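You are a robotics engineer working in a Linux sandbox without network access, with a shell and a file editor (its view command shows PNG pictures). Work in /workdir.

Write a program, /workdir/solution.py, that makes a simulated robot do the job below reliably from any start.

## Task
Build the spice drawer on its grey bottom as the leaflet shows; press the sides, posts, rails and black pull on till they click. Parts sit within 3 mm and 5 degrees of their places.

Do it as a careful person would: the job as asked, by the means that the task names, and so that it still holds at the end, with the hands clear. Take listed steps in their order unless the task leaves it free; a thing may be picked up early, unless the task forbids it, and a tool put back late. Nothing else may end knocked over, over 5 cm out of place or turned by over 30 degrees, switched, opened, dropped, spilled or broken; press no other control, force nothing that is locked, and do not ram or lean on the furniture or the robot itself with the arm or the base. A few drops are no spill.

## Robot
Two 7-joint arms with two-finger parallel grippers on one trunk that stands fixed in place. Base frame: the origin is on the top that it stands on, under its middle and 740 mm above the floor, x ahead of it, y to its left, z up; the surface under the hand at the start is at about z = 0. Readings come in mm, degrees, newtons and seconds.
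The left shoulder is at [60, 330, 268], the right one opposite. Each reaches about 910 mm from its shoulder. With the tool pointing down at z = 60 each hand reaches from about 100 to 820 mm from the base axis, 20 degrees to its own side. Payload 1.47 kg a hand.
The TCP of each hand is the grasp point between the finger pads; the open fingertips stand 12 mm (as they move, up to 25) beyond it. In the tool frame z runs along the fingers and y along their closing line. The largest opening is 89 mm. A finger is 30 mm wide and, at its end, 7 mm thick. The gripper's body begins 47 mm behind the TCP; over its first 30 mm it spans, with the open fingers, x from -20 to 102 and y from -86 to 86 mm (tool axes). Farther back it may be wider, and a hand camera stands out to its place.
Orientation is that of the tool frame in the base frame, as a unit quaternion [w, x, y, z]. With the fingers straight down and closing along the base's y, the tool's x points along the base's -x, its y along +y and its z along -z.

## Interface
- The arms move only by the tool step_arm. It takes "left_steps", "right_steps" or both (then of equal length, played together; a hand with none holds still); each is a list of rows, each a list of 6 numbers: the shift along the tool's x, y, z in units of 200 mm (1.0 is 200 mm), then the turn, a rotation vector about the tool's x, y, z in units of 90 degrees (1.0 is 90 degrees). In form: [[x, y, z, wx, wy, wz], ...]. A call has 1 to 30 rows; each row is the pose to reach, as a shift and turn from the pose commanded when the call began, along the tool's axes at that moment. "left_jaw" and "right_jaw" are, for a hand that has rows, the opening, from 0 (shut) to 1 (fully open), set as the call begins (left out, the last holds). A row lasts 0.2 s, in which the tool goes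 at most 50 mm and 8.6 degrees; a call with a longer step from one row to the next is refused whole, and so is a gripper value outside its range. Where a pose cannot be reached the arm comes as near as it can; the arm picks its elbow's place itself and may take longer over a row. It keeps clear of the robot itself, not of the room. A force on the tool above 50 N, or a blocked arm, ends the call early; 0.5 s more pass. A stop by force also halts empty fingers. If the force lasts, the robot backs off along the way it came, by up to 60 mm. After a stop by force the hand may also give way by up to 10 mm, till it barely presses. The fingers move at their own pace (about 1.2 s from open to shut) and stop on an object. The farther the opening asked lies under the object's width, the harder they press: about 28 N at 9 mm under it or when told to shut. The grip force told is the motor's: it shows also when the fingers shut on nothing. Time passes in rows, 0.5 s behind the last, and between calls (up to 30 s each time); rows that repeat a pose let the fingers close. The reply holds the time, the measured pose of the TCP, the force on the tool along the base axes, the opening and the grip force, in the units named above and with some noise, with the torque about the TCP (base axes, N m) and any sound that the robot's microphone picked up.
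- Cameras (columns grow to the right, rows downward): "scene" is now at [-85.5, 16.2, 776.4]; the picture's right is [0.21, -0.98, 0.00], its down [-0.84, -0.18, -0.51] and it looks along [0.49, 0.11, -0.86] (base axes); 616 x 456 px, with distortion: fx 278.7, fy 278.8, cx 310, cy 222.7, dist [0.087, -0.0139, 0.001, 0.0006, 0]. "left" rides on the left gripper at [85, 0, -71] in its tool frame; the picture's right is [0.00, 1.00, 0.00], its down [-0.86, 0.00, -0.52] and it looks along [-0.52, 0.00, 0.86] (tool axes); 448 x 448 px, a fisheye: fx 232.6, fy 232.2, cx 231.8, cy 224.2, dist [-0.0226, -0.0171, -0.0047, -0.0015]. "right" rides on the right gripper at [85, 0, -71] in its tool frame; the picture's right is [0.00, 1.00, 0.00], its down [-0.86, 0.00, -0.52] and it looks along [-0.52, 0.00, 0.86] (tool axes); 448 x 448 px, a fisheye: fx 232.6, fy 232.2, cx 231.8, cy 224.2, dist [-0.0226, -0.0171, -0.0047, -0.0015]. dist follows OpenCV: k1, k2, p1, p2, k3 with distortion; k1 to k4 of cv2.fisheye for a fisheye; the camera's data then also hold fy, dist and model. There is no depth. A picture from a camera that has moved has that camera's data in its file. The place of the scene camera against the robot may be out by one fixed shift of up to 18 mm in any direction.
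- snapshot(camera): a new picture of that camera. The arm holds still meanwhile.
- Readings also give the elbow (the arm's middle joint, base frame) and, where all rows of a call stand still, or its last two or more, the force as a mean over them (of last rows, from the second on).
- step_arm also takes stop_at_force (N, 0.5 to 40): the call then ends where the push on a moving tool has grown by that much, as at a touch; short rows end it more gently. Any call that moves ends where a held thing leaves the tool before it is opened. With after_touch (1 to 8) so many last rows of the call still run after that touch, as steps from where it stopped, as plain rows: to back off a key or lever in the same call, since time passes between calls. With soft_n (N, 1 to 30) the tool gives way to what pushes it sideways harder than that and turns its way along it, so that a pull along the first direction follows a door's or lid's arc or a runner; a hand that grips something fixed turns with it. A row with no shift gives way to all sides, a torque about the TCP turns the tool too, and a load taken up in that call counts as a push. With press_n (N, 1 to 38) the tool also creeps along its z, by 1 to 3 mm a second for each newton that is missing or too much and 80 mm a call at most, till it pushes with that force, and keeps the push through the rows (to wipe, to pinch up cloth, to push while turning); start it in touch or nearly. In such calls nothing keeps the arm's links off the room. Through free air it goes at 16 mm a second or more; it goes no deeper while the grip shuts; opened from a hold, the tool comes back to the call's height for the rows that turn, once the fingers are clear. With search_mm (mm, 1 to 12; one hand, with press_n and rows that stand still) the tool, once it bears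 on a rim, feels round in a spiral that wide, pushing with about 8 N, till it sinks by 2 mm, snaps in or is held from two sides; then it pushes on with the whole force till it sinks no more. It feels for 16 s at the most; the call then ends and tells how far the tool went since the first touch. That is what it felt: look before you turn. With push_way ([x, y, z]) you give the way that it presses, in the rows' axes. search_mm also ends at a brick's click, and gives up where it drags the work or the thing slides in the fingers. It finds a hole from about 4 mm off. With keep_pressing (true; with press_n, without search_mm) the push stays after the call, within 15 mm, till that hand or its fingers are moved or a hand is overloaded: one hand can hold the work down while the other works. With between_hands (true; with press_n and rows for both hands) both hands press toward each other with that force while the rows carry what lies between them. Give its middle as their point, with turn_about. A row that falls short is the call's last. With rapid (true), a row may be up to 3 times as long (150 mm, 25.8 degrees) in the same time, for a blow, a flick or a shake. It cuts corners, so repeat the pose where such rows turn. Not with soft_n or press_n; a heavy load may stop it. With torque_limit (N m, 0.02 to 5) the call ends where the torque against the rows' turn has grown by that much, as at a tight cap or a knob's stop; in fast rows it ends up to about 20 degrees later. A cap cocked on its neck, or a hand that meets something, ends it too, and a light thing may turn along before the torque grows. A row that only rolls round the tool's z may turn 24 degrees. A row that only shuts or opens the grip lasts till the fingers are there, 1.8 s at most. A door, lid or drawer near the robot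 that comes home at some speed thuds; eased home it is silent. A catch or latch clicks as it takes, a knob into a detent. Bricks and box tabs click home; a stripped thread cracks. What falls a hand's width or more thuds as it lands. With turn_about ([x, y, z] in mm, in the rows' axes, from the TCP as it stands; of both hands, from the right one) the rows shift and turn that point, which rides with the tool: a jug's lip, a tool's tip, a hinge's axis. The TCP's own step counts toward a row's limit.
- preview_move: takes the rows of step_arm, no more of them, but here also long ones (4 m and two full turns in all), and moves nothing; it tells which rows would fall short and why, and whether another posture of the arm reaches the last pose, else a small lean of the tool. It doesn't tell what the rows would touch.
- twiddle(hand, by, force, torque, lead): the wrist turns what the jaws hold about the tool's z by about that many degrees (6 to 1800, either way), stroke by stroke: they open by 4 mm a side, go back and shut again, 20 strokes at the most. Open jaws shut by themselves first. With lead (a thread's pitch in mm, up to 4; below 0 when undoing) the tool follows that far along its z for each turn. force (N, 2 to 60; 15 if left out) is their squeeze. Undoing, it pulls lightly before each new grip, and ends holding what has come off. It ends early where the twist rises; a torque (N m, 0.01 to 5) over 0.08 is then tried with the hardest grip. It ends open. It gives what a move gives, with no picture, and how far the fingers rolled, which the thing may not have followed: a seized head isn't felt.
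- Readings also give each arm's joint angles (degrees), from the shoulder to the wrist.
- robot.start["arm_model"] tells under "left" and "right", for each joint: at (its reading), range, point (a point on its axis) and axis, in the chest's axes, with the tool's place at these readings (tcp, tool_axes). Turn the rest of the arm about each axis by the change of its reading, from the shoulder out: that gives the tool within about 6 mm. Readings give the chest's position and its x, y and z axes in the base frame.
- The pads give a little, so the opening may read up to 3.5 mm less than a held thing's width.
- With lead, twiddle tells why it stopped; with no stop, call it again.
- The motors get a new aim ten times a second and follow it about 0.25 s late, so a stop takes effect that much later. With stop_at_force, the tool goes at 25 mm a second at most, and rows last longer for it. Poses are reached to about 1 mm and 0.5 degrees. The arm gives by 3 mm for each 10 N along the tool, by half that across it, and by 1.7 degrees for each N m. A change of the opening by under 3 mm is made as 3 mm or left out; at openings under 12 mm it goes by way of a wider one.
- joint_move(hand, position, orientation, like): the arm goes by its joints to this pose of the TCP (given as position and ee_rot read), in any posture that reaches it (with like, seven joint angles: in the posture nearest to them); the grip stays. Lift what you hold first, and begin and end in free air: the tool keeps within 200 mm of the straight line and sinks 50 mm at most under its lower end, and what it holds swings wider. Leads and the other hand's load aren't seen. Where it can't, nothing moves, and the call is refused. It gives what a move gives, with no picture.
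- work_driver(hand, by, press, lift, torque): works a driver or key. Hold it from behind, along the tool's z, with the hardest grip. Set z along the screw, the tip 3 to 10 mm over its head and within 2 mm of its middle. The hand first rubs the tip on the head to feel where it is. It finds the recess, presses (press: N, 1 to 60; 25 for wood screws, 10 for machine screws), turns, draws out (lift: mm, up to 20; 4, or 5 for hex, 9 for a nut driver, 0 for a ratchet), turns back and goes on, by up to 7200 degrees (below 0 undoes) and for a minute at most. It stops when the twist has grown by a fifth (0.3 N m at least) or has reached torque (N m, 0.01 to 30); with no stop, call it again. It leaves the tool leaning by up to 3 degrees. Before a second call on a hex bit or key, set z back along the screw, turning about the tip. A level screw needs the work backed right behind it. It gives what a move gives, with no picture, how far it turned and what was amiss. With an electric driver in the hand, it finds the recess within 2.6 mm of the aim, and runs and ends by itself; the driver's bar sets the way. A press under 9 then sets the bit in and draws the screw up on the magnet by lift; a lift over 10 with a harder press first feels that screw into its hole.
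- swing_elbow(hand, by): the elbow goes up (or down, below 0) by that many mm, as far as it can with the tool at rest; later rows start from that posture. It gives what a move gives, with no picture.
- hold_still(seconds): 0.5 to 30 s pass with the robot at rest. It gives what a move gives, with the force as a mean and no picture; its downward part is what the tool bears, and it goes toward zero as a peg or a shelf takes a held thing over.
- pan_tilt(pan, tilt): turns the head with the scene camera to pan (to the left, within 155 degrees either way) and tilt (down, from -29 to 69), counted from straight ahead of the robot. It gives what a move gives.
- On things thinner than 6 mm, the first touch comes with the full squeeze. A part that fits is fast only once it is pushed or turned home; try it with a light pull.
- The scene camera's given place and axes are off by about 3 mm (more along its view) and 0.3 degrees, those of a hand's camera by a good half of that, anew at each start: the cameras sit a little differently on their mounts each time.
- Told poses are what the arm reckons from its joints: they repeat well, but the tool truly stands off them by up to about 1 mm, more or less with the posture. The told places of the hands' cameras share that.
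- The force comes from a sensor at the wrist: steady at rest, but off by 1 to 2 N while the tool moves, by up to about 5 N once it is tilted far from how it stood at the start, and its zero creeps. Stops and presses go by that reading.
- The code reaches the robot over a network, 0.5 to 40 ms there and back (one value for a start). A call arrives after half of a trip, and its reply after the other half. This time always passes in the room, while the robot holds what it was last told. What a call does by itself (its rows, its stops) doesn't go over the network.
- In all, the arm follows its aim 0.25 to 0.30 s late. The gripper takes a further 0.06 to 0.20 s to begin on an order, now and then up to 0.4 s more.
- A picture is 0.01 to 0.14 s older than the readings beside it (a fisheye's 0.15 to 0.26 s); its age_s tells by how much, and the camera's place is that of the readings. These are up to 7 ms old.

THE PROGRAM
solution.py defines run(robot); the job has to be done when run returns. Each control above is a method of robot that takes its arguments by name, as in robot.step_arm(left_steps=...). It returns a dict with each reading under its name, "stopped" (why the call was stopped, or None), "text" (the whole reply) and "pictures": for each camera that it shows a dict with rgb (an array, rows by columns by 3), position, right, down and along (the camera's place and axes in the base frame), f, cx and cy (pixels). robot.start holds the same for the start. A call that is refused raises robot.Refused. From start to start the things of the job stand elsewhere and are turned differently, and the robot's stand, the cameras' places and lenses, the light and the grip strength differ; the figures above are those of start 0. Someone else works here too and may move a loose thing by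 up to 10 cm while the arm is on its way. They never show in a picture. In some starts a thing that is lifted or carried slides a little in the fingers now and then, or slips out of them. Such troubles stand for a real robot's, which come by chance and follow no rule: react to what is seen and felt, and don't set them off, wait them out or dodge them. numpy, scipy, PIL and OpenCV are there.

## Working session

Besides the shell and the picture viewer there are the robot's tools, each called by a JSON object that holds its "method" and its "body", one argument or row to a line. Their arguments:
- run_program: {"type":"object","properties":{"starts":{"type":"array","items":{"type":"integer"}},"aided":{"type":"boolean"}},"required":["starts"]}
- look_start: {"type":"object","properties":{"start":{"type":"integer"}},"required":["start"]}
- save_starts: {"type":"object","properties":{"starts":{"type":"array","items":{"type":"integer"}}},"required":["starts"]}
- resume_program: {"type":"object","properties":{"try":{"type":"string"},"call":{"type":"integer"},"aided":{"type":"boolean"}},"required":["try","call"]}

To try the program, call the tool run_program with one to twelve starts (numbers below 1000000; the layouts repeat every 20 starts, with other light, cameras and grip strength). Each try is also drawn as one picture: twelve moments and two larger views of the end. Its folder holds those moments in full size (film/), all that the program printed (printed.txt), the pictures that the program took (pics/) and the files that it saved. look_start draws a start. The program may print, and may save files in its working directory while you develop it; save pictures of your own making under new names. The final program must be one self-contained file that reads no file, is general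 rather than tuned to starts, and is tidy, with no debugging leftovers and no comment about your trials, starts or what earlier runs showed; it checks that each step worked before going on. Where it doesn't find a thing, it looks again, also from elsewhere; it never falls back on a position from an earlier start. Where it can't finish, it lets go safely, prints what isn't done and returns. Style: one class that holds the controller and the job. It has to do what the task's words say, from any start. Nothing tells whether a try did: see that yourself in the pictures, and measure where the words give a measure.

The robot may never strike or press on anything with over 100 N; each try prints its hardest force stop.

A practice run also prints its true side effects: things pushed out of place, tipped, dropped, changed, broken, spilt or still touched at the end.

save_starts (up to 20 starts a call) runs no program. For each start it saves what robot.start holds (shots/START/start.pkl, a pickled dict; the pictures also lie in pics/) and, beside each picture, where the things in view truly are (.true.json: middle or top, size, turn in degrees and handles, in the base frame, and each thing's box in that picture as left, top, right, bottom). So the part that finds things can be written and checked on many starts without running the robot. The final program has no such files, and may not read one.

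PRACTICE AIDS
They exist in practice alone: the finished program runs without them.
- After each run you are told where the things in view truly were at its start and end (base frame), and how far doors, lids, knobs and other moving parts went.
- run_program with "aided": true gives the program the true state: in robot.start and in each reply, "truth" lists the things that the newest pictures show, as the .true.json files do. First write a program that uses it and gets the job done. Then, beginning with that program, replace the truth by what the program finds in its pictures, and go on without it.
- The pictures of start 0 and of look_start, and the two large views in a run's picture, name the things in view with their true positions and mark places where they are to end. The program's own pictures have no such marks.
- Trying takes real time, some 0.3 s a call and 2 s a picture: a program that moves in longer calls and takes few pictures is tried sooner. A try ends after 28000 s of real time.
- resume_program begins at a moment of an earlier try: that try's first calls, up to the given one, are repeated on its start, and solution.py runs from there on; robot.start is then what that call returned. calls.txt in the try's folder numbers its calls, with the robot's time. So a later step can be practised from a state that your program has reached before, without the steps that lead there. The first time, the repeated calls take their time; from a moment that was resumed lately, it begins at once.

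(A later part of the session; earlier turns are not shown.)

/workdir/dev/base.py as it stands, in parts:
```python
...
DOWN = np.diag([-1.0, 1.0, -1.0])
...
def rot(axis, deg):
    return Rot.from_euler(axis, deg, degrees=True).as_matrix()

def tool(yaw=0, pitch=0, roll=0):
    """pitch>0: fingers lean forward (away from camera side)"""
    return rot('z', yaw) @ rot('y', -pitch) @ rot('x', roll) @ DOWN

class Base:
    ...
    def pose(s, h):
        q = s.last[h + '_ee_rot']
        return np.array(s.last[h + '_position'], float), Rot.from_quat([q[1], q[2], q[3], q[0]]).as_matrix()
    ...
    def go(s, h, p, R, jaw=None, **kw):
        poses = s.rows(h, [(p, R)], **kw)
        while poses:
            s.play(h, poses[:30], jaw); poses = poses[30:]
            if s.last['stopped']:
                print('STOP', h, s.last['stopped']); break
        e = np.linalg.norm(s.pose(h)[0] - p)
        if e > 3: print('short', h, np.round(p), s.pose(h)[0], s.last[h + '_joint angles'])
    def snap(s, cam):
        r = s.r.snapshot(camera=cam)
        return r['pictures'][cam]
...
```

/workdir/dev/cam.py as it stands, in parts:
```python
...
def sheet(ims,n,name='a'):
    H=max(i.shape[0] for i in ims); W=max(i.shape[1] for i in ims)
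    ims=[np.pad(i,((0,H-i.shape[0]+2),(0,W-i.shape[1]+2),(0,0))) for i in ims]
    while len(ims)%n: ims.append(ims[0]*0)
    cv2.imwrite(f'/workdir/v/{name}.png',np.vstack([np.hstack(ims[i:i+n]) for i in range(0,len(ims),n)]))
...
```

```bash
cd /workdir; head -36 runs/007_start0/printed.txt | cut -c1-130
```

```text
go 3.2 [-0.7  0.6 -0.7] [-0.23  0.   -0.11] [0.1, 0.1, -0.6] [0.0, 0.02, 0.0] 88.8 None
still 4.2 [-0.6  0.2 -0.2] [0. 0. 0.] [0.1, -0.2, -0.4] [0.03, 0.01, 0.0] 88.8 None
still 5.2 [-0.6  0.2 -0.2] [0. 0. 0.] [0.2, -0.2, -0.4] [0.03, 0.02, 0.0] 88.8 None
still 6.3 [-0.6  0.2 -0.2] [0. 0. 0.] [0.0, -0.1, -0.4] [0.02, -0.01, 0.0] 88.8 None
corr 7.5 [-0.6  0.2 -0.2] [0. 0. 0.] [0.1, -0.2, -0.4] [0.03, 0.0, 0.0] 88.8 None
corr 8.7 [ 0.8 -0.7  0.7] [0. 0. 0.] [-0.1, -0.2, -0.5] [0.02, -0.02, 0.0] 88.8 None
corr 9.8 [ 0.5  0.4 -0.3] [0. 0. 0.] [0.0, 0.1, 0.1] [-0.01, -0.01, 0.0] 88.8 None
still 10.9 [ 0.5  0.4 -0.3] [0. 0. 0.] [0.0, 0.0, 0.0] [0.01, 0.0, 0.0] 88.8 None
go 11.8 [-0.5 -0.3  0. ] [0.23 0.11 0.  ] [0.1, -0.2, 0.0] [0.03, 0.01, 0.0] 88.8 None
still 12.9 [-0.9 -0.3  0.1] [0. 0. 0.] [0.1, 0.1, 0.1] [-0.01, 0.01, 0.0] 88.8 None
still 13.9 [-0.8 -0.3  0.1] [0. 0. 0.] [0.1, 0.0, 0.1] [0.0, 0.02, 0.0] 88.8 None
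still 15.0 [-0.8 -0.3  0.1] [0. 0. 0.] [-0.1, 0.0, 0.0] [0.01, -0.01, 0.0] 88.8 None
corr 16.1 [0.2 0.2 0.1] [0. 0. 0.] [0.1, 0.1, -0.3] [-0.02, 0.02, 0.0] 88.8 None
corr 17.3 [0.1 0.2 0.1] [0. 0. 0.] [0.0, 0.3, -0.4] [-0.04, 0.01, 0.0] 88.8 None
corr 18.5 [0.1 0.2 0.1] [0. 0. 0.] [0.1, 0.1, -0.2] [-0.02, 0.01, 0.0] 88.8 None
still 19.5 [0.1 0.2 0.1] [0. 0. 0.] [0.2, 0.0, -0.2] [0.0, 0.03, 0.0] 88.8 None
down 23.1 [ 0.4 -0.4  0.4] [0.46 0.11 0.23] [0.0, 0.0, 0.0] [0.0, 0.0, 0.0] 29.5 None
corr 24.3 [ 0.3 -0.2 -0.6] [-0.11  0.   -0.46] [0.4, -0.1, -0.3] [0.03, 0.05, 0.0] 29.5 None
grip 25.6 [ 0.2 -0.1 -0.6] [-0.11  0.   -0.34] [-0.1, 0.0, 0.0] [0.03, 0.05, 0.03] 13.9 None
grip 26.7 [ 0.2 -0.1 -0.6] [-0.11  0.   -0.34] [-0.1, 0.1, -0.2] [0.05, 0.0, 0.03] 13.9 None
hover 30.8 [0.1 0.4 0.4] [ 0.34 -0.11 -0.11] [0.1, 0.1, -3.6] [-0.02, 0.02, 0.01] 13.9 None
hover 32.0 [ 0.4 -0.4  0.4] [-0.23 -0.23 -0.11] [-0.2, -0.1, -3.5] [0.0, -0.01, 0.01] 13.9 None
step 33.0 [373.6 243.7 101.4] [-0.23 -0.23 -0.11] [0.0, -0.2, -3.5] [0.02, 0.01, 0.0] 13.9 None
step 34.0 [373.2 243.7 100.3] [-0.23 -0.23 -0.11] [0.1, 0.1, -3.3] [-0.02, 0.03, 0.0] 13.9 None
step 35.0 [373.  243.7  99. ] [-0.23 -0.23 -0.11] [0.2, -0.1, -3.5] [0.02, 0.04, 0.0] 13.9 None
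step 35.9 [372.8 243.7  97.9] [-0.23 -0.23 -0.11] [0.3, 0.1, -3.2] [-0.02, 0.05, 0.0] 13.9 None
step 36.9 [372.7 243.8  97.1] [-0.23 -0.23 -0.11] [0.1, 0.0, -3.3] [0.0, 0.03, 0.0] 13.9 None
step 37.9 [372.7 243.8  95.7] [-0.23 -0.23 -0.11] [0.3, 0.2, -3.4] [-0.03, 0.05, 0.0] 13.9 None
step 38.9 [373.6 243.9  94.9] [-0.23 -0.23 -0.11] [0.3, -0.2, -3.6] [0.03, 0.05, 0.0] 13.9 None
step 39.9 [373.5 244.1  93.9] [-0.23 -0.11 -0.11] [-0.2, 0.0, -2.9] [-0.02, 0.05, 0.01] 13.9 None
step 40.8 [373.4 244.2  92.7] [-0.23 -0.11 -0.11] [0.0, -0.3, -3.5] [0.0, 0.06, 0.01] 13.9 None
step 41.8 [373.2 244.2  91.8] [-0.23 -0.23 -0.11] [-0.2, -0.2, -3.6] [-0.01, -0.03, 0.02] 13.9 None
step 42.8 [373.2 244.3  90.7] [-0.23 -0.23 -0.11] [-0.1, -0.5, -3.4] [0.02, -0.02, 0.02] 13.9 None
step 43.8 [373.  244.1  89.8] [-0.23 -0.23 -0.11] [0.3, -0.1, -3.8] [-0.02, 0.06, 0.01] 13.9 None
step 44.7 [372.9 244.1  89.8] [-0.23 -0.23 -0.11] [0.2, -0.2, -3.8] [-0.01, 0.05, 0.02] 13.9 None
step 45.7 [373.  243.9  88.3] [-0.23 -0.23 -0.11] [-0.1, 0.2, -3.5] [-0.05, -0.01, 0.01] 13.9 None
```

```bash
cd /workdir; cat > dev/e6.py <<'EOF'
def run(robot):
    b = Base(robot)
    h = 'left'
    cmd = [b.pose(h)[0], DOWN.copy()]
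    c0 = robot.start['pictures'][h]
    M = DOWN.T @ np.array([c0['right'], c0['down'], c0['along']]).T
    def mv(ways, **kw):
        p0, R0 = cmd
        rows = [[float(v) for v in np.r_[R0.T @ (np.array(p) - p0) / 200, Rot.from_matrix(R0.T @ R).as_rotvec() / (np.pi / 2)]] for p, R in ways]
        b.last = robot.step_arm(left_steps=rows, **kw)
        cmd[:] = [np.array(ways[-1][0], float), ways[-1][1]]
    def line(p, n, hold=0):
        return [(cmd[0] + (np.array(p) - cmd[0]) * i / n, DOWN) for i in range(1, n + 1)] + [(p, DOWN)] * hold
    def rep(t, snap=True):
        p, R = b.pose(h)
        if snap:
            c = b.snap(h); R = np.array([c['right'], c['down'], c['along']]).T @ M.T
        print(t, b.last['time_s'], np.round(p - cmd[0], 1), np.round(np.degrees(Rot.from_matrix(R @ DOWN.T).as_rotvec()), 2))
    b.go('right', [350, -300, 250], tool())
    T = np.array([373, 180, 130.])
    for d in ([0, 0, 60], [0, 0, 60], [0, 0, 20], [0, 0, 5], [30, 0, 0], [0, 30, 0], [-30, -30, 30], [3, 3, 3], [-3, 3, 3], [1, 1, 1]):
        mv(line(T + d, 6, 3)); rep('away', False)
        mv(line(T, 4, 3)); rep(str(d))
    for n in (1, 2, 4, 8, 16):
        mv(line(T + [0, 0, 30], 3, 3)); mv(line(T, n, 0)); rep('n%d now' % n, False); mv(line(T, 1, 0)); rep('n%d' % n)
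    for k in range(3):
        mv([(T + [0, 0, 0], DOWN @ rot('z', a)) for a in (2, -2, 1, -1, 0, 0, 0)]); rep('wiggle')
    for i in range(12):
        mv(line(cmd[0] + [.25, 0, 0], 1, 1)); rep('x', False)
    for i in range(12):
        mv(line(cmd[0] + [0, .25, 0], 1, 1)); rep('y', False)
EOF
cat dev/base.py dev/e6.py > solution.py
```

```text
(no output)
```

{"method": "run_program", "body": {
  "starts": [0],
  "aided": true
}}

```text
start 0: the program ran to its end; ended at 97 s after 81 calls; force stops 0; side effects: none; picture: runs/008_start0/film.png
truly, at the start (base frame, mm): drawer back middle [355.0, -232.0, 43.0], turned 0.0 degrees; oak drawer front middle [355.0, 549.0, 71.0], turned 180.0 degrees; oak divider middle [355.0, 352.0, 38.0], turned 0.0 degrees; oak divider middle [355.0, 392.0, 38.0], turned 0.0 degrees; oak divider middle [355.0, 432.0, 38.0], turned 0.0 degrees; walnut divider middle [355.0, -112.0, 38.0], turned 0.0 degrees; walnut divider middle [355.0, -152.0, 38.0], turned 0.0 degrees; walnut divider middle [355.0, -192.0, 38.0], turned 0.0 degrees; left drawer side middle [355.0, 310.0, 50.0], turned -90.0 degrees; right drawer side middle [355.0, -70.0, 50.0], turned -90.0 degrees; rail post middle [445.0, 485.0, 39.0], turned -90.0 degrees; rail post middle [490.0, 485.0, 39.0], turned -90.0 degrees; rail post middle [405.0, -285.0, 39.0], turned -90.0 degrees; rail post middle [460.0, -285.0, 39.0], turned -90.0 degrees; gallery rail middle [305.0, 483.0, 34.0], turned -90.0 degrees; gallery rail middle [305.0, -332.0, 34.0], turned -90.0 degrees
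truly, at the end (base frame, mm): drawer back middle [355.0, -232.0, 43.0], turned 0.0 degrees; oak drawer front middle [355.0, 549.0, 71.0], turned 180.0 degrees; oak divider middle [355.0, 352.0, 38.0], turned 0.0 degrees; oak divider middle [355.0, 392.0, 38.0], turned 0.0 degrees; oak divider middle [355.0, 432.0, 38.0], turned 0.0 degrees; walnut divider middle [355.0, -112.0, 38.0], turned 0.0 degrees; walnut divider middle [355.0, -152.0, 38.0], turned 0.0 degrees; walnut divider middle [355.0, -192.0, 38.0], turned 0.0 degrees; left drawer side middle [355.0, 310.0, 50.0], turned -90.0 degrees; right drawer side middle [355.0, -70.0, 50.0], turned -90.0 degrees; rail post middle [445.0, 485.0, 39.0], turned -90.0 degrees; rail post middle [490.0, 485.0, 39.0], turned -90.0 degrees; rail post middle [405.0, -285.0, 39.0], turned -90.0 degrees; rail post middle [460.0, -285.0, 39.0], turned -90.0 degrees; gallery rail middle [305.0, 483.0, 34.0], turned -90.0 degrees; gallery rail middle [305.0, -332.0, 34.0], turned -90.0 degrees
-0.3  0.   0.3] [0. 0. 0.]
[0, 0, 60] 5.5 [ 0.1 -0.1  0.2] [ 0.   -0.03  0.05]
away 8.0 [0.  0.2 0.4] [0. 0. 0.]
[0, 0, 60] 9.9 [-0.1  0.6  0. ] [ 0.01 -0.02  0.05]
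away 12.4 [-0.3  0.6  0.5] [0. 0. 0.]
[0, 0, 20] 14.3 [-0.2  0.1  0.3] [ 0.02 -0.02  0.04]
away 16.8 [ 0.   0.1 -0.1] [0. 0. 0.]
[0, 0, 5] 18.7 [-0.1 -0.1  0. ] [ 0.01 -0.03  0.04]
away 21.2 [-0.1 -0.1  0.2] [0. 0. 0.]
[30, 0, 0] 23.1 [0.  0.2 0.4] [ 0.01 -0.03  0.05]
away 25.6 [-0.6 -0.1  0. ] [0. 0. 0.]
[0, 30, 0] 27.5 [-0.1  0.1  0.1] [ 0.01 -0.03  0.05]
away 30.0 [-0.3  0.2  0. ] [0. 0. 0.]
[-30, -30, 30] 31.9 [-0.3  0.3  0.7] [ 0.01 -0.03  0.05]
away 34.4 [ 0.7  0.3 -0.4] [0. 0. 0.]
[3, 3, 3] 36.3 [0.  0.3 0.2] [ 0.01 -0.02  0.05]
away 38.8 [-0.2  0.1  0. ] [0. 0. 0.]
[-3, 3, 3] 40.7 [-0.5  0.6  0.4] [ 0.   -0.03  0.05]
away 43.2 [-0.3 -0.1  0.3] [0. 0. 0.]
[1, 1, 1] 45.1 [0.3 0.2 0.2] [ 0.01 -0.03  0.05]
n1 now 47.8 [ 0.  -0.4  0.1] [0. 0. 0.]
n1 48.5 [-0.1 -0.2  0.1] [ 0.01 -0.03  0.05]
n2 now 51.3 [0.3 0.1 0.1] [0. 0. 0.]
n2 52.1 [0.  0.2 0.1] [ 0.01 -0.03  0.05]
n4 now 55.3 [ 0.3  0.  -0.3] [0. 0. 0.]
n4 56.1 [ 0.2  0.1 -0.1] [ 0.01 -0.03  0.05]
n8 now 60.1 [0.2 0.4 0.3] [0. 0. 0.]
n8 60.9 [0.  0.5 0.2] [ 0.01 -0.03  0.05]
n16 now 66.5 [-0.4  0.3 -0.2] [0. 0. 0.]
n16 67.2 [-0.3  0.3  0.1] [ 0.   -0.03  0.05]
wiggle 69.3 [-0.3  0.2  0. ] [-0.   -0.04 -0.11]
wiggle 71.3 [-0.3  0.1 -0.1] [-0.02 -0.05  0.11]
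wiggle 73.3 [-0.2  0.1 -0.2] [-0.02 -0.06  0.02]
x 74.3 [-0.4  0.  -0.2] [ 0.   -0.11 -0.11]
x 75.3 [-0.7  0.  -0.2] [ 0.   -0.11 -0.11]
x 76.3 [0.1 0.  0. ] [ 0.   -0.11 -0.11]
x 77.3 [-0.1  0.   0. ] [ 0.   -0.11 -0.11]
x 78.2 [-0.4  0.   0. ] [ 0.   -0.11 -0.11]
x 79.2 [-0.6  0.   0. ] [ 0.   -0.11 -0.11]
x 80.2 [-0.9 -0.1  0. ] [ 0.   -0.11 -0.11]
x 81.2 [-0.2  0.3 -0.1] [ 0.   -0.11 -0.11]
x 82.2 [-0.6  0.3 -0.2] [ 0.   -0.11 -0.11]
x 83.1 [-0.7  0.3 -0.2] [ 0.   -0.11 -0.11]
x 84.1 [-1.1  0.3 -0.2] [ 0.   -0.11 -0.11]
x 85.1 [-1.2  0.3 -0.2] [ 0.   -0.11 -0.11]
y 86.1 [-1.2  0.1 -0.2] [ 0.   -0.11 -0.11]
y 87.0 [-1.2 -0.2 -0.2] [ 0.   -0.11 -0.11]
y 88.0 [-1.2 -0.4 -0.2] [ 0.   -0.11 -0.11]
y 89.0 [-0.3  0.5 -0.1] [ 0.   -0.11 -0.11]
y 90.0 [-0.4  0.2 -0.1] [ 0.   -0.11 -0.11]
y 91.0 [-0.4  0.  -0.1] [ 0.   -0.11 -0.11]
y 91.9 [-0.4 -0.2 -0.1] [ 0.   -0.11 -0.11]
y 92.9 [-0.4 -0.5 -0.1] [ 0.   -0.11 -0.11]
y 93.9 [-0.4 -0.8 -0.1] [ 0.   -0.11 -0.11]
y 94.9 [-0.6 -0.1 -0.2] [ 0.   -0.11 -0.11]
y 95.8 [-0.6 -0.4 -0.2] [ 0.   -0.11 -0.11]
y 96.8 [-0.6 -0.7 -0.2] [ 0.   -0.11 -0.11]
```

```bash
cd /workdir; head -36 runs/008_start0/printed.txt | cut -c1-130
```

```text
away 3.6 [-0.3  0.   0.3] [0. 0. 0.]
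[0, 0, 60] 5.5 [ 0.1 -0.1  0.2] [ 0.   -0.03  0.05]
away 8.0 [0.  0.2 0.4] [0. 0. 0.]
[0, 0, 60] 9.9 [-0.1  0.6  0. ] [ 0.01 -0.02  0.05]
away 12.4 [-0.3  0.6  0.5] [0. 0. 0.]
[0, 0, 20] 14.3 [-0.2  0.1  0.3] [ 0.02 -0.02  0.04]
away 16.8 [ 0.   0.1 -0.1] [0. 0. 0.]
[0, 0, 5] 18.7 [-0.1 -0.1  0. ] [ 0.01 -0.03  0.04]
away 21.2 [-0.1 -0.1  0.2] [0. 0. 0.]
[30, 0, 0] 23.1 [0.  0.2 0.4] [ 0.01 -0.03  0.05]
away 25.6 [-0.6 -0.1  0. ] [0. 0. 0.]
[0, 30, 0] 27.5 [-0.1  0.1  0.1] [ 0.01 -0.03  0.05]
away 30.0 [-0.3  0.2  0. ] [0. 0. 0.]
[-30, -30, 30] 31.9 [-0.3  0.3  0.7] [ 0.01 -0.03  0.05]
away 34.4 [ 0.7  0.3 -0.4] [0. 0. 0.]
[3, 3, 3] 36.3 [0.  0.3 0.2] [ 0.01 -0.02  0.05]
away 38.8 [-0.2  0.1  0. ] [0. 0. 0.]
[-3, 3, 3] 40.7 [-0.5  0.6  0.4] [ 0.   -0.03  0.05]
away 43.2 [-0.3 -0.1  0.3] [0. 0. 0.]
[1, 1, 1] 45.1 [0.3 0.2 0.2] [ 0.01 -0.03  0.05]
n1 now 47.8 [ 0.  -0.4  0.1] [0. 0. 0.]
n1 48.5 [-0.1 -0.2  0.1] [ 0.01 -0.03  0.05]
n2 now 51.3 [0.3 0.1 0.1] [0. 0. 0.]
n2 52.1 [0.  0.2 0.1] [ 0.01 -0.03  0.05]
n4 now 55.3 [ 0.3  0.  -0.3] [0. 0. 0.]
n4 56.1 [ 0.2  0.1 -0.1] [ 0.01 -0.03  0.05]
n8 now 60.1 [0.2 0.4 0.3] [0. 0. 0.]
n8 60.9 [0.  0.5 0.2] [ 0.01 -0.03  0.05]
n16 now 66.5 [-0.4  0.3 -0.2] [0. 0. 0.]
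n16 67.2 [-0.3  0.3  0.1] [ 0.   -0.03  0.05]
wiggle 69.3 [-0.3  0.2  0. ] [-0.   -0.04 -0.11]
wiggle 71.3 [-0.3  0.1 -0.1] [-0.02 -0.05  0.11]
wiggle 73.3 [-0.2  0.1 -0.2] [-0.02 -0.06  0.02]
x 74.3 [-0.4  0.  -0.2] [ 0.   -0.11 -0.11]
x 75.3 [-0.7  0.  -0.2] [ 0.   -0.11 -0.11]
x 76.3 [0.1 0.  0. ] [ 0.   -0.11 -0.11]
```

```bash
cd /workdir; cat > dev/aided.py <<'EOF'
import math
import numpy as np
from scipy.spatial.transform import Rotation

DOWN = np.diag([-1.0, 1.0, -1.0])

def pose(x=0, y=0, z=0, yaw=0):
    T = np.eye(4); T[:3, :3] = Rotation.from_euler('z', yaw, degrees=True).as_matrix(); T[:3, 3] = x, y, z
    return T
TD = np.eye(4); TD[:3, :3] = DOWN
def up(T, dz): return pose(z=dz) @ T
def at(T, z): return up(T, z - T[2, 3])

class Job:
    def __init__(s, robot):
        s.r = robot; s.last = robot.start
        s.cmd = {h: pose(*s.last[h + '_position']) @ TD for h in ('left', 'right')}
        s.heard = []
    def pos(s, h): return np.array(s.last[h + '_position'])
    def force(s, h): return np.array(s.last.get(h + '_mean force', s.last[h + '_force']))
    def line(s, A, B, speed=40, turn=8):
        rv = Rotation.from_matrix(A[:3, :3].T @ B[:3, :3]).as_rotvec()
        n = max(1, math.ceil(max(np.linalg.norm(B[:3, 3] - A[:3, 3]) / speed, np.degrees(np.linalg.norm(rv)) / turn)))
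        out = []
        for i in range(1, n + 1):
            T = np.eye(4); T[:3, :3] = A[:3, :3] @ Rotation.from_rotvec(rv * i / n).as_matrix(); T[:3, 3] = A[:3, 3] + (B[:3, 3] - A[:3, 3]) * i / n
            out.append(T)
        return out
    def play(s, h, Ts, jaw=None, **kw):
        while Ts:
            part, Ts = Ts[:30], Ts[30:]
            inv = np.linalg.inv(s.cmd[h])
            rows = [[float(v) for v in np.r_[(inv @ T)[:3, 3] / 200, Rotation.from_matrix((inv @ T)[:3, :3]).as_rotvec() / (np.pi / 2)]] for T in part]
            a = {h + '_steps': rows}
            if jaw is not None: a[h + '_jaw'] = jaw / 89
            s.last = s.r.step_arm(**a, **kw)
            s.cmd[h] = part[-1]
            if 'heard' in s.last: print('   heard', s.last['heard']); s.heard.append(s.last['heard'])
            if s.last['stopped']:
                print('   STOP', s.last['stopped']); s.cmd[h] = s.cmd[h].copy(); s.cmd[h][:3, 3] = s.pos(h); return
            if 'short' in s.last['text']: print('   ', [l for l in s.last['text'].split('\n') if 'short' in l])
    def go(s, h, *ways, speed=40, hold=0, jaw=None, **kw):
        Ts = []; A = s.cmd[h]
        for B in ways: Ts += s.line(A, B, speed); A = B
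        s.play(h, Ts + [A] * hold, jaw, **kw)
    def rep(s, h, t):
        print('  ', t, np.round(s.pos(h) - s.cmd[h][:3, 3], 1), 'z', s.pos(h)[2], np.round(s.force(h), 1), s.last[h + '_torque'], s.last[h + '_width'])
    def truth(s, name, cam):
        r = s.r.snapshot(camera=cam)
        print('  truth', [(t['centre'], t['yaw'], t['tilt']) for t in r.get('truth', []) if name in t['name']])
    def fit(s, name, h, src, dst, g, w, depth, snap=False, gap=16):
        print(name, s.last['time_s'])
        o = 'left' if h == 'right' else 'right'
        if abs(s.pos(o)[1] - s.B[1, 3]) < 300:
            s.go(o, pose(330, s.B[1, 3] + (330 if o == 'left' else -380), 250) @ TD)
        G = pose(*g) @ TD
        P, Q = src @ G, dst @ G
        s.go(h, at(s.cmd[h], 215), at(P, 215), up(P, 45), jaw=w + gap, hold=1)
        s.go(h, P, speed=15, hold=2); s.rep(h, 'at')
        s.go(h, P, jaw=0); s.rep(h, 'grip')
        G = np.linalg.inv(src) @ pose(*(s.pos(h) - P[:3, 3])) @ P
        Q = dst @ G
        s.go(h, up(P, 20), speed=8)
        H = max(215, Q[2, 3] + depth + 50)
        s.go(h, at(P, H), at(Q, H), up(Q, depth + 4), hold=3); s.rep(h, 'hover')
        f0 = s.force(h)
        s.r.snapshot(camera=h)
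        d = depth + 1
        while d > (-3 if snap else -1.5):
            d -= 2.5
            s.go(h, up(Q, d), hold=2)
            f = s.force(h) - f0
            if np.abs(f).max() > 1 or d > depth - 3: s.rep(h, 'd=%.1f' % d)
            if f[2] > 5 and d > 1:
                for k in range(1, 4):
                    sp = [pose(.6 * k * math.cos(a), .6 * k * math.sin(a)) @ up(Q, d) for a in np.arange(8) * np.pi / 4]
                    s.play(h, sp + [up(Q, d)] * 3); s.rep(h, 'spiral %d' % k)
                    if s.force(h)[2] - f0[2] < 2: break
                else:
                    print('FAILED'); s.r.snapshot(camera=h); raise SystemError
        if snap:
            s.heard.clear()
            while not s.heard and d > -9:
                d -= 1.5; s.go(h, up(Q, d), hold=2); s.rep(h, 'press')
        s.go(h, up(Q, 0), hold=1)
        s.go(h, s.cmd[h], jaw=w + gap)
        s.go(h, up(Q, 45), speed=20)
        if snap and not s.heard:
            s.go(h, s.cmd[h], jaw=0)
            T = dst @ pose(g[0], 0, 25) @ TD
            s.go(h, up(T, 3), hold=2); d = 3
            while not s.heard and s.force(h)[2] < 40 and d > -18:
                d -= 2; s.go(h, up(T, d), hold=2); s.rep(h, 'tips')
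            s.go(h, up(Q, 45), speed=20)
        s.go(h, at(Q, 200), hold=2)
        s.truth(name, h)
    def run(s):
        t = [t for t in s.r.start['truth'] if t['name'] == 'left drawer side'][0]['centre']
        K = pose(t[0], t[1] - 190, 0)
        s.B = B = K @ pose(18, 0, 31)
        s.fit('left drawer side', 'left', K @ pose(0, 190, 83), B @ pose(0, 124, 56), (0, 0, 0), 14, 9.5, True)
        s.fit('right drawer side', 'right', K @ pose(0, -190, 83), B @ pose(0, -124, 56), (0, 0, 0), 14, 9.5, True)
        s.fit('back', 'right', K @ pose(0, -352, 71), B @ pose(118.3, 0, 56, -90), (0, 0, 0), 12, 56)
        s.fit('front', 'left', K @ pose(0, 438, 122), B @ pose(-140.2, 0, 95, 90), (0, 0, -2), 18, 56)
        for a, b in ((232, -58.5), (272, 0), (312, 58.5)):
            s.fit('oak div', 'left', K @ pose(0, a, 60), B @ pose(-.5, b, 45), (0, 0, 3), 6, 56)
        for a, b in ((-232, 55.5), (-272, -.5), (-312, -56.5)):
            s.fit('walnut', 'right', K @ pose(0, a, 60), B @ pose(b, 0, 45, -90), (-29, 0, 3), 6, 56)
        for h, x, y, a, b in (('left', 90, 365, -85, 124), ('left', 135, 365, 85, 124), ('right', 50, -405, -85, -124), ('right', 105, -405, 85, -124)):
            s.fit('post', h, K @ pose(x, y, 59), B @ pose(a, b, 88), (0, 0, 0), 10, 8, True)
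        s.fit('rail', 'left', K @ pose(-50, 363, 40), B @ pose(0, 124, 94), (0, 0, 10), 12, 7, True)
        s.fit('rail', 'right', K @ pose(-50, -452, 40), B @ pose(0, -124, 94), (0, 0, 10), 12, 7, True)
        s.fit('pull', 'right', K @ pose(-70, -404, 39.3), B @ pose(-147.2, 0, 95, -90), (0, 0, 9), 38, 12, True)
        s.go('right', pose(330, s.B[1, 3] - 380, 250) @ TD)
        s.r.snapshot(camera='scene')

def run(robot):
    try: Job(robot).run()
    except SystemError: pass
EOF
cp dev/aided.py solution.py
```

```text
(no output)
```

{"method": "run_program", "body": {
  "starts": [0],
  "aided": true
}}

```text
start 0: the program ran to its end; ended at 569 s after 435 calls; force stops 1, the hardest at 50 N; side effects: spice post4 is still touched; spice post4 does not stay where it was left; picture: runs/009_start0/film.png
truly, at the start (base frame, mm): drawer back middle [355.0, -232.0, 43.0], turned 0.0 degrees; oak drawer front middle [355.0, 549.0, 71.0], turned 180.0 degrees; oak divider middle [355.0, 352.0, 38.0], turned 0.0 degrees; oak divider middle [355.0, 392.0, 38.0], turned 0.0 degrees; oak divider middle [355.0, 432.0, 38.0], turned 0.0 degrees; walnut divider middle [355.0, -112.0, 38.0], turned 0.0 degrees; walnut divider middle [355.0, -152.0, 38.0], turned 0.0 degrees; walnut divider middle [355.0, -192.0, 38.0], turned 0.0 degrees; left drawer side middle [355.0, 310.0, 50.0], turned -90.0 degrees; right drawer side middle [355.0, -70.0, 50.0], turned -90.0 degrees; rail post middle [445.0, 485.0, 39.0], turned -90.0 degrees; rail post middle [490.0, 485.0, 39.0], turned -90.0 degrees; rail post middle [405.0, -285.0, 39.0], turned -90.0 degrees; rail post middle [460.0, -285.0, 39.0], turned -90.0 degrees; gallery rail middle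 [305.0, 483.0, 34.0], turned -90.0 degrees; gallery rail middle [305.0, -332.0, 34.0], turned -90.0 degrees
truly, at the end (base frame, mm): drawer back middle [492.0, 120.0, 59.0], turned -90.0 degrees; oak drawer front middle [243.0, 121.0, 74.0], turned -90.0 degrees; oak divider middle [373.0, 62.0, 54.0], turned 0.0 degrees; oak divider middle [373.0, 120.0, 54.0], turned 0.0 degrees; oak divider middle [374.0, 179.0, 54.0], turned 0.0 degrees; walnut divider middle [430.0, 121.0, 54.0], turned -90.0 degrees; walnut divider middle [373.0, 121.0, 54.0], turned -90.0 degrees; walnut divider middle [317.0, 121.0, 54.0], turned -90.0 degrees; left drawer side middle [374.0, 244.0, 54.0], turned -90.0 degrees; right drawer side middle [373.0, -4.0, 54.0], turned -90.0 degrees; rail post middle [289.0, 244.0, 99.0], turned -90.0 degrees; rail post middle [459.0, 244.0, 99.0], turned -90.0 degrees; rail post middle [288.0, -4.0, 99.0], turned -90.0 degrees; rail post middle [459.0, -3.0, 106.0], turned -90.0 degrees; gallery rail middle [306.0, 483.0, 34.0], turned -90.0 degrees; gallery rail middle [305.0, -332.0, 34.0], turned -90.0 degrees
60.0, -285.0, 39.0], -90.0, 0)]
post 502.9
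   at [ 0.2 -0.2  0.4] z 59.4 [-0.   0.1 -0.3] [-0.01, -0.04, 0.0] 25.9
   grip [ 0.1 -0.2  0.3] z 59.3 [-0.2  0.1 -0. ] [-0.02, -0.04, 0.01] 10.0
   hover [-0.7 -0.8  0.7] z 132.0 [ 0.2  0.2 -0.6] [-0.01, -0.02, -0.01] 10.0
   d=6.5 [ 0.1 -0.4  0.3] z 126.1 [-0.1  0.4 -0.1] [0.01, -0.06, 0.0] 10.0
   d=4.0 [-0.3 -0.1  0.6] z 123.9 [1.4 0.2 0.1] [0.01, -0.1, -0.01] 10.0
   d=-1.0 [0.3 0.1 2. ] z 120.3 [-1.2 -1.2  5.9] [-0.07, 0.02, 0.0] 10.0
   heard snap
   d=-3.5 [ 0.2 -0.   3.7] z 119.5 [-1.1 -2.7  8.6] [-0.08, 0.02, 0.0] 10.0
   press [0.2 0.1 5.2] z 119.5 [-3.1 -4.9 14.3] [-0.11, 0.05, 0.0] 10.0
   press [0.2 0.1 6.7] z 119.5 [-4.2 -6.3 17.4] [-0.13, 0.07, 0.0] 10.0
   press [0.4 0.5 6.9] z 118.2 [-4.7 -7.7 20. ] [-0.16, 0.07, 0.0] 10.0
   press [0.6 0.1 7.4] z 117.2 [-5.  -7.8 20.1] [-0.17, 0.1, 0.0] 10.0
   tips [-0.5 -0.3  0. ] z 145.0 [ 0.   0.1 -0.1] [-0.02, -0.01, 0.0] 0.0
   tips [-0.1  0.   0.1] z 143.1 [-0.1  0.2  0.6] [-0.01, -0.02, 0.0] 0.0
   tips [0.  0.  1.9] z 142.9 [-1.7 -1.4  5.2] [-0.03, 0.02, 0.0] 0.0
   tips [0.  0.1 3.8] z 142.8 [-3.8 -3.4 10.8] [-0.08, 0.09, 0.0] 0.0
   tips [0.  0.2 5.7] z 142.7 [-4.9 -4.5 13.8] [-0.12, 0.11, 0.0] 0.0
   tips [0.1 0.2 7.6] z 142.6 [-7.  -4.7 18.5] [-0.13, 0.17, 0.0] 0.0
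   tips [0.2 0.2 9.6] z 142.6 [-6.9 -6.1 22.9] [-0.15, 0.16, 0.0] 0.0
   tips [ 0.   0.2 11.6] z 142.6 [-8.9 -8.1 28.5] [-0.2, 0.21, 0.01] 0.0
   tips [ 0.2  0.3 13.6] z 142.6 [-10.8 -10.1  34. ] [-0.25, 0.26, 0.01] 0.0
   tips [ 0.3  0.4 15.5] z 142.5 [-12.8 -12.3  39.6] [-0.31, 0.3, 0.01] 0.0
   STOP stopped in row 3 (right hand): the force on the tool passed its limit at 50 N (the readings are from after the stop); the commanded pose is now the measured one
   tips [0. 0. 0.] z 143.1 [-15.2 -14.6  45.6] [-0.04, 0.02, 0.0] 0.0
  truth [([289.0, 244.0, 99.0], -90.0, 0), ([459.0, 244.0, 99.0], -90.0, 0), ([288.0, -4.0, 99.0], -90.0, 0), ([460.0, -285.0, 39.0], -90.0, 0)]
post 547.8
   at [0.5 0.6 0. ] z 59.0 [ 0.2  0.  -0.3] [-0.01, 0.0, 0.0] 25.9
   grip [0.5 0.6 0. ] z 59.0 [ 0.   0.  -0.1] [0.0, 0.0, 0.0] 10.0
   hover [ 0.   1.1 -1.2] z 129.8 [ 0.  -0.  -0.7] [0.0, -0.02, -0.01] 10.0
   d=6.5 [0.3 1.3 1.6] z 127.1 [-1.4 -1.8  4.7] [-0.07, 0.04, -0.01] 10.0
   spiral 1 [0.4 1.3 1.6] z 127.1 [-1.2 -0.1  3.8] [0.01, 0.03, 0.0] 10.0
   spiral 2 [0.5 1.2 1.6] z 127.1 [-1.2 -1.4  4.3] [-0.05, 0.07, 0.0] 10.0
   spiral 3 [0.7 0.2 0.6] z 126.1 [-1.4 -2.7  4.3] [-0.11, 0.06, 0.0] 10.0
FAILED
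```

```bash
cd /workdir; wc runs/009_start0/printed.txt; head -90 runs/009_start0/printed.txt | cut -c1-130
```

```text
  171  2170 11621 runs/009_start0/printed.txt
left drawer side 0.0
   at [ 0.  -0.2  0.2] z 83.2 [ 0.5  0.  -0.6] [0.01, 0.05, 0.0] 30.0
   grip [ 0.  -0.3  0.2] z 83.2 [ 0.3 -0.2 -0.3] [0.06, 0.43, 0.01] 13.9
   hover [-0.1 -0.1 -0.2] z 100.5 [ 0.6 -0.1 -3.8] [-0.03, 0.03, 0.0] 13.9
   d=8.0 [-0.3  0.5  0.1] z 95.3 [ 0.3 -0.3 -3.5] [0.01, 0.01, 0.01] 13.9
   d=0.5 [-0.3  0.1  0.5] z 88.2 [-0.3  0.  -1.9] [-0.03, -0.03, 0.0] 13.9
   d=-2.0 [-0.1  0.   2.9] z 88.1 [-2.5  0.6  4.3] [0.01, 0.07, 0.03] 13.9
   d=-4.5 [ 0.1 -0.2  5.3] z 88.0 [-5.4  1.3 10. ] [0.05, 0.12, 0.05] 13.9
   press [ 0.2 -0.3  6.7] z 87.9 [-8.   2.2 15.5] [0.11, 0.18, 0.04] 13.9
   heard snap
   press [0.3 0.  7.3] z 87.0 [-8.4  2.9 16.4] [0.08, 0.2, 0.01] 13.9
  truth [([373.0, 244.0, 54.0], -90.0, 0)]
right drawer side 24.3
   at [0.2 0.  0. ] z 83.0 [ 0.1  0.2 -0.2] [-0.01, -0.02, 0.0] 30.0
   grip [ 0.1 -0.1 -0.1] z 82.9 [-0.3 -0.2  0.3] [-0.05, -0.09, 0.01] 13.9
   hover [-0.3 -0.3 -0.2] z 100.2 [ 0.2  0.3 -4. ] [-0.01, -0.04, -0.01] 13.9
   d=8.0 [-0.1 -0.3  0.2] z 95.1 [ 0.6  0.1 -3. ] [0.0, 0.01, -0.02] 13.9
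   d=0.5 [-0.1 -0.3  0.7] z 88.1 [ 0.3  0.2 -2.4] [-0.01, -0.01, 0.0] 13.9
   d=-2.0 [ 0.4 -0.   3.1] z 88.0 [-1.2 -1.4  4.1] [-0.11, 0.06, -0.03] 13.9
   d=-4.5 [0.6 0.1 5.6] z 88.0 [-4.  -3.6 10. ] [-0.24, 0.12, -0.02] 13.9
   press [0.7 0.5 6.9] z 87.8 [-3.8 -4.  13.7] [-0.24, 0.13, -0.01] 13.9
   heard snap
   press [ 0.5 -0.1  7.5] z 86.9 [-5.  -5.8 15.3] [-0.14, 0.21, 0.11] 13.9
  truth [([373.0, -4.0, 54.0], -90.0, 0)]
back 50.7
   at [ 0.3 -0.8  0.2] z 71.2 [ 0.2  0.4 -0.3] [-0.03, -0.01, 0.0] 26.8
   grip [ 0.2 -0.5  0.2] z 71.2 [-0.   0.3 -0.1] [-0.05, -0.01, 0.0] 12.0
   hover [-0.6 -0.4 -0.5] z 146.7 [ 0.1  0.4 -1.5] [-0.03, -0.01, 0.0] 12.0
   d=54.5 [-0.1 -0.3  0.2] z 141.9 [ 0.2 -0.4 -0.9] [0.01, 0.0, -0.01] 12.0
   heard pop
   d=42.0 [-0.6  0.6  0.2] z 129.4 [-0.  -1.3 -0.7] [-0.05, -0.02, 0.02] 12.0
   d=-3.0 [ 0.  -0.1  2.8] z 87.0 [-1.2 -0.9  3.2] [-0.08, 0.08, 0.04] 12.0
  truth [([492.0, 120.0, 59.0], -90.0, 0)]
front 95.5
   at [ 0.5  0.  -0.4] z 119.6 [ 0.4  0.  -0.6] [0.0, 0.05, 0.0] 33.6
   grip [ 0.5 -0.2 -0.4] z 119.6 [ 0.1 -0.3 -0.4] [0.02, 0.07, 0.01] 18.0
   hover [-0.   0.7  0. ] z 183.6 [ 0.5 -0.4 -5.5] [0.0, 0.06, 0.0] 18.0
   d=54.5 [-0.   0.5  0.7] z 178.8 [ 0.8 -0.7 -3.8] [0.02, -0.02, 0.03] 18.0
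   d=44.5 [0.1 0.3 0.1] z 168.2 [ 1.6  0.1 -5. ] [-0.06, -0.06, 0.07] 18.0
   d=12.0 [-0.1  0.2  0.1] z 135.7 [ 2.5  0.5 -4.4] [-0.05, -0.1, 0.07] 18.0
   d=9.5 [0.4 0.4 0.2] z 133.3 [ 1.6 -0.2 -4.6] [-0.01, 0.04, 0.08] 18.0
   d=-0.5 [0.1 0.  0.8] z 123.9 [ 2.7 -0.1 -3.6] [0.02, -0.09, 0.06] 18.0
   d=-3.0 [ 0.3 -0.2  2.9] z 123.5 [-0.5  1.1  1.8] [0.02, 0.01, 0.05] 18.0
  truth [([242.0, 121.0, 74.0], -90.0, 0)]
oak div 142.4
   at [-0.6  0.3  0.6] z 63.6 [ 0.6 -0.1 -0.2] [0.01, 0.08, 0.0] 21.6
   grip [0.2 0.6 0.4] z 63.4 [ 0.2 -0.2 -0.1] [0.03, -0.03, 0.0] 6.0
   hover [0.1 0.6 0.2] z 139.6 [ 0.7 -0.2 -0.9] [0.02, 0.06, 0.0] 6.0
   d=54.5 [-0.3  0.4  0.2] z 134.1 [ 0.   0.2 -0.9] [-0.05, -0.01, 0.0] 6.0
   d=-0.5 [0.4 0.1 0.6] z 79.5 [ 0.5 -0.6  0.6] [0.11, 0.05, 0.02] 6.0
   d=-3.0 [ 0.5 -0.1  3.1] z 79.5 [-1.6  1.2  7.5] [0.19, 0.04, 0.05] 6.0
  truth [([373.0, 62.0, 54.0], 0.0, 0), ([355.0, 392.0, 38.0], 0.0, 0), ([355.0, 432.0, 38.0], 0.0, 0)]
oak div 187.5
   at [0.  0.2 0.2] z 63.2 [ 0.6 -0.1 -0.4] [0.0, 0.06, 0.0] 22.1
   grip [-0.1  0.3  0.1] z 63.1 [ 0.3 -0.  -0.2] [-0.01, 0.06, 0.0] 6.0
   hover [-0.1  0.2  0. ] z 139.1 [ 0.9 -0.3 -0.8] [0.01, 0.12, 0.0] 6.0
   d=54.5 [ 0.1 -0.1  0. ] z 133.6 [ 0.4 -0.2 -0.7] [0.02, 0.04, -0.01] 6.0
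   d=-0.5 [ 0.3 -0.   1. ] z 79.6 [ 0.1 -0.1  0.9] [0.06, 0.1, 0.0] 6.0
   d=-3.0 [ 0.4 -0.1  3.5] z 79.6 [-3.   2.   8.8] [0.1, 0.18, -0.03] 6.0
  truth [([373.0, 62.0, 54.0], 0.0, 0), ([373.0, 120.0, 54.0], 0.0, 0), ([355.0, 432.0, 38.0], 0.0, 0)]
oak div 231.9
   at [-0.2  0.2  0.1] z 63.1 [ 0.5 -0.4 -0.4] [0.09, 0.02, 0.0] 22.1
   grip [-0.2  0.2  0.1] z 63.1 [ 0.  -0.6 -0.3] [0.07, -0.03, -0.01] 6.0
   hover [-0.4  0.   0.1] z 139.2 [ 0.7 -0.4 -0.8] [0.01, 0.08, 0.01] 6.0
   d=54.5 [0.  0.  0.1] z 133.7 [ 0.7 -0.4 -0.6] [0.07, 0.13, 0.01] 6.0
   d=-0.5 [0.1 0.1 0.5] z 79.1 [ 0.3 -0.2  0.8] [0.09, -0.01, 0.06] 6.0
   d=-3.0 [0.2 0.1 3. ] z 79.1 [-3.3  1.8  9. ] [0.11, 0.18, 0.01] 6.0
  truth [([373.0, 62.0, 54.0], 0.0, 0), ([373.0, 120.0, 54.0], 0.0, 0), ([373.0, 179.0, 54.0], 0.0, 0)]
walnut 276.0
   at [-0.2  0.2  0.2] z 63.2 [ 0.1  0.2 -0.4] [0.0, 0.0, -0.01] 22.3
   grip [-0.2  0.2  0.1] z 63.1 [ 0.   0.  -0.2] [-0.01, 0.01, -0.01] 6.0
   hover [-0.1 -0.4 -0.4] z 138.7 [ 0.3  0.3 -0.9] [-0.02, 0.01, 0.0] 6.0
   d=54.5 [-0.1 -0.2  0.2] z 133.8 [ 0.   0.2 -0.5] [-0.01, -0.01, 0.0] 6.0
   d=-3.0 [-0.2  0.4  2.8] z 78.9 [-1.8 -1.5  4.8] [-0.08, 0.05, -0.01] 6.0
  truth [([429.0, 121.0, 54.0], -90.0, 0), ([355.0, -152.0, 38.0], 0.0, 0), ([355.0, -192.0, 38.0], 0.0, 0)]
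walnut 322.3
   at [-0.1  0.1  0.2] z 63.2 [ 0.2  0.2 -0.3] [-0.03, -0.01, -0.01] 22.1
   grip [-0.2  0.   0.1] z 63.1 [-0.   0.1 -0. ] [-0.04, 0.09, 0.01] 6.0
   hover [-0.3  0.  -0.3] z 138.8 [ 0.1  0.2 -0.9] [-0.01, -0.01, 0.0] 6.0
   d=54.5 [-0.3  0.   0. ] z 133.6 [-0.   0.2 -0.6] [-0.02, 0.0, 0.0] 6.0
   d=-3.0 [-0.1  0.   2.9] z 79.0 [-1.8 -1.5  5.3] [-0.13, 0.08, 0.0] 6.0
  truth [([429.0, 121.0, 54.0], -90.0, 0), ([373.0, 121.0, 54.0], -90.0, 0), ([355.0, -192.0, 38.0], 0.0, 0)]
walnut 368.2
   at [-0.2 -0.1  0.6] z 63.6 [ 0.3  0.1 -0.3] [-0.02, 0.0, 0.0] 22.1
   grip [-0.3 -0.1  0.6] z 63.6 [ 0.   0.  -0.1] [-0.02, -0.1, -0.01] 6.0
   hover [ 0.  -0.6  0.1] z 139.7 [ 0.   0.2 -0.9] [0.01, -0.02, 0.0] 6.0
   d=54.5 [-0.2 -0.3 -0.4] z 133.7 [ 0.   0.1 -0.6] [-0.02, 0.0, 0.0] 6.0
   d=-3.0 [ 0.2 -0.3  2.7] z 79.3 [-1.4 -1.   5.1] [-0.13, 0.03, 0.0] 6.0
  truth [([429.0, 121.0, 54.0], -90.0, 1), ([373.0, 121.0, 54.0], -90.0, 0), ([317.0, 121.0, 54.0], -90.0, 0)]
post 414.2
```

```bash
cd /workdir; sed -n 90,140p runs/009_start0/printed.txt | cut -c1-110; ls -la --time-style=full-iso runs/009_start0 runs/008_start0 | grep -E "solution|film.png|printed"; cd dev; python3 -c "
from cam import *
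C=run(9)
ks=[k for k in C if 'scene' not in k][2:]
print(ks)
L=[C[k].rgb[::-1,::-1][70:] for k in ks]
sheet([L[i] for i in [0,1,4,5,6,7,8,13,14,19,20,21]],4)
"
```

```text
post 414.2
   at [-0.2 -0.3 -0.1] z 58.9 [ 0.6 -0.1 -0.2] [0.0, 0.05, 0.0] 25.9
   grip [-0.2 -0.3 -0.1] z 58.9 [ 0.4 -0.  -0. ] [0.01, 0.08, 0.0] 10.0
   hover [-0.1  0.4  0.2] z 131.1 [ 0.7 -0.5 -0.6] [0.06, 0.05, 0.0] 10.0
   d=6.5 [0.  0.4 0.6] z 126.0 [0.  0.8 1.9] [0.08, 0.02, 0.0] 10.0
   d=-1.0 [0.4 0.5 2.5] z 120.4 [-0.5  0.5  3.8] [0.04, 0.14, 0.0] 10.0
   heard snap
   d=-3.5 [0.3 0.3 3.8] z 119.2 [-1.7  1.8  8.6] [0.1, 0.16, 0.0] 10.0
   press [0.3 0.3 5.3] z 119.2 [-3.7  2.3 12.7] [0.1, 0.15, 0.0] 10.0
   press [0.4 0.3 6.8] z 119.2 [-6.2  3.2 17.9] [0.12, 0.23, 0.01] 10.0
   press [0.6 0.3 7.9] z 118.8 [-6.6  3.4 19.4] [0.12, 0.23, 0.01] 10.0
   press [1.3 0.6 8.1] z 117.5 [-6.5  3.2 19.8] [0.14, 0.24, 0.01] 10.0
   tips [-0.1  0.6 -0.2] z 144.8 [ 0.7 -0.6 -0.1] [0.1, 0.1, 0.01] 0.0
   tips [0.1 0.5 0.6] z 143.6 [ 0.4 -0.4  1.6] [0.03, 0.1, 0.0] 0.0
   tips [0.1 0.5 2.5] z 143.5 [-1.1  0.2  5.2] [0.06, 0.13, 0.0] 0.0
   tips [0.2 0.5 4.3] z 143.3 [-3.8  1.2 10.4] [0.07, 0.21, 0.0] 0.0
   tips [0.3 0.5 6.2] z 143.2 [-6.3  2.  15.6] [0.08, 0.25, 0.0] 0.0
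   tips [0.4 0.4 8.2] z 143.2 [-8.8  2.8 20.7] [0.11, 0.33, 0.0] 0.0
   tips [ 0.4  0.4 10.1] z 143.1 [-11.4   3.6  25.9] [0.12, 0.39, 0.0] 0.0
   tips [ 0.5  0.4 12.1] z 143.1 [-13.8   4.5  31. ] [0.14, 0.44, -0.01] 0.0
   tips [ 0.6  0.4 14. ] z 143.0 [-16.2   5.4  36. ] [0.17, 0.48, -0.01] 0.0
   tips [ 0.6  0.3 16. ] z 143.0 [-16.2   6.9  40. ] [0.2, 0.47, -0.01] 0.0
   tips [ 0.6  0.3 18. ] z 143.0 [-18.4   7.9  44.8] [0.23, 0.53, -0.01] 0.0
  truth [([289.0, 244.0, 99.0], -90.0, 0), ([490.0, 485.0, 39.0], -90.0, 0), ([405.0, -285.0, 39.0], -90.0, 0)
post 460.7
   at [0.1 0.1 0.1] z 59.1 [-0.2 -0.2 -0.3] [0.05, -0.06, 0.0] 25.9
   grip [0.  0.1 0. ] z 59.0 [-0.4 -0.2 -0.2] [0.05, -0.05, 0.0] 10.0
   hover [-0.1  0.1  0.2] z 131.2 [ 0.2 -0.3 -0.6] [0.02, 0.0, 0.01] 10.0
   d=6.5 [0.2 0.1 0.3] z 125.8 [ 0.2 -0.2 -0.1] [0.03, 0.03, 0.0] 10.0
   d=-1.0 [ 0.4 -0.   2.2] z 120.2 [-1.1  0.3  4.3] [0.06, 0.13, 0.0] 10.0
   heard snap
   d=-3.5 [ 0.4 -0.3  3.8] z 119.3 [-5.   2.4 11. ] [0.1, 0.2, 0.01] 10.0
   press [ 0.4 -0.3  5.3] z 119.3 [-6.4  3.2 14.3] [0.09, 0.24, 0.01] 10.0
   press [ 0.6 -0.3  6.4] z 118.9 [-8.1  4.  18.3] [0.13, 0.25, 0.01] 10.0
   press [ 0.9 -0.2  7.1] z 118.1 [-7.   4.2 19.5] [0.22, 0.22, 0.01] 10.0
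   press [ 1.3 -0.1  7.6] z 117.1 [-7.1  3.2 20. ] [0.14, 0.24, 0.0] 10.0
   tips [ 0.1  0.3 -0.2] z 144.8 [ 0.  -0.4  0.2] [0.05, 0.01, 0.0] 0.0
   tips [0.3 0.3 0.5] z 143.5 [-0.1 -0.1  2.5] [0.08, 0.08, 0.01] 0.0
   tips [0.3 0.3 2.4] z 143.4 [-1.5  0.5  6. ] [0.11, 0.1, 0.01] 0.0
   tips [0.3 0.2 4.3] z 143.3 [-4.   1.7 11.2] [0.14, 0.18, 0.0] 0.0
   tips [0.5 0.1 6.2] z 143.2 [-6.7  2.8 16.6] [0.15, 0.24, 0.0] 0.0
   tips [0.6 0.  8.1] z 143.1 [-7.   3.8 20.8] [0.19, 0.23, 0.0] 0.0
   tips [ 0.7  0.  10. ] z 143.0 [-9.4  4.9 26. ] [0.22, 0.29, 0.0] 0.0
   tips [ 0.7 -0.1 12. ] z 143.0 [-12.    6.1  31.3] [0.23, 0.36, 0.0] 0.0
   tips [ 0.6 -0.2 13.9] z 142.9 [-14.6   7.3  36.6] [0.24, 0.41, 0.0] 0.0
   tips [ 0.7 -0.3 15.9] z 142.9 [-17.1   8.4  41.8] [0.31, 0.46, 0.0] 0.0
  truth [([289.0, 244.0, 99.0], -90.0, 0), ([459.0, 244.0, 99.0], -90.0, 0), ([405.0, -285.0, 39.0], -90.0, 0)
post 502.9
   at [ 0.2 -0.2  0.4] z 59.4 [-0.   0.1 -0.3] [-0.01, -0.04, 0.0] 25.9
   grip [ 0.1 -0.2  0.3] z 59.3 [-0.2  0.1 -0. ] [-0.02, -0.04, 0.01] 10.0
   hover [-0.7 -0.8  0.7] z 132.0 [ 0.2  0.2 -0.6] [-0.01, -0.02, -0.01] 10.0
-rw-r--r--  1 agent agent 1337208 1970-01-01 00:00:00.000000000 +0000 film.png
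-rw-r--r--  1 agent agent    2510 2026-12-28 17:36:36.425883855 +0000 printed.txt
-rw-r--r--  1 agent agent    3825 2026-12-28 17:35:10.408017389 +0000 solution.py
-rw-r--r--  1 agent agent 1456460 1970-01-01 00:00:00.000000000 +0000 film.png
-rw-r--r--  1 agent agent   11621 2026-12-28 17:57:10.441801480 +0000 printed.txt
-rw-r--r--  1 agent agent    6375 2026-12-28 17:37:51.654595335 +0000 solution.py
['007_left', '023_left', '032_right', '047_right', '055_right', '089_right', '098_left', '132_left', '140_left', '172_left', '179_left', '211_left', '218_left', '249_left', '257_right', '288_right', '295_right', '325_right', '332_right', '363_right', '370_left', '400_left', '406_left', '434_left', '442_right', '471_right', '477_right', '483_right']
```

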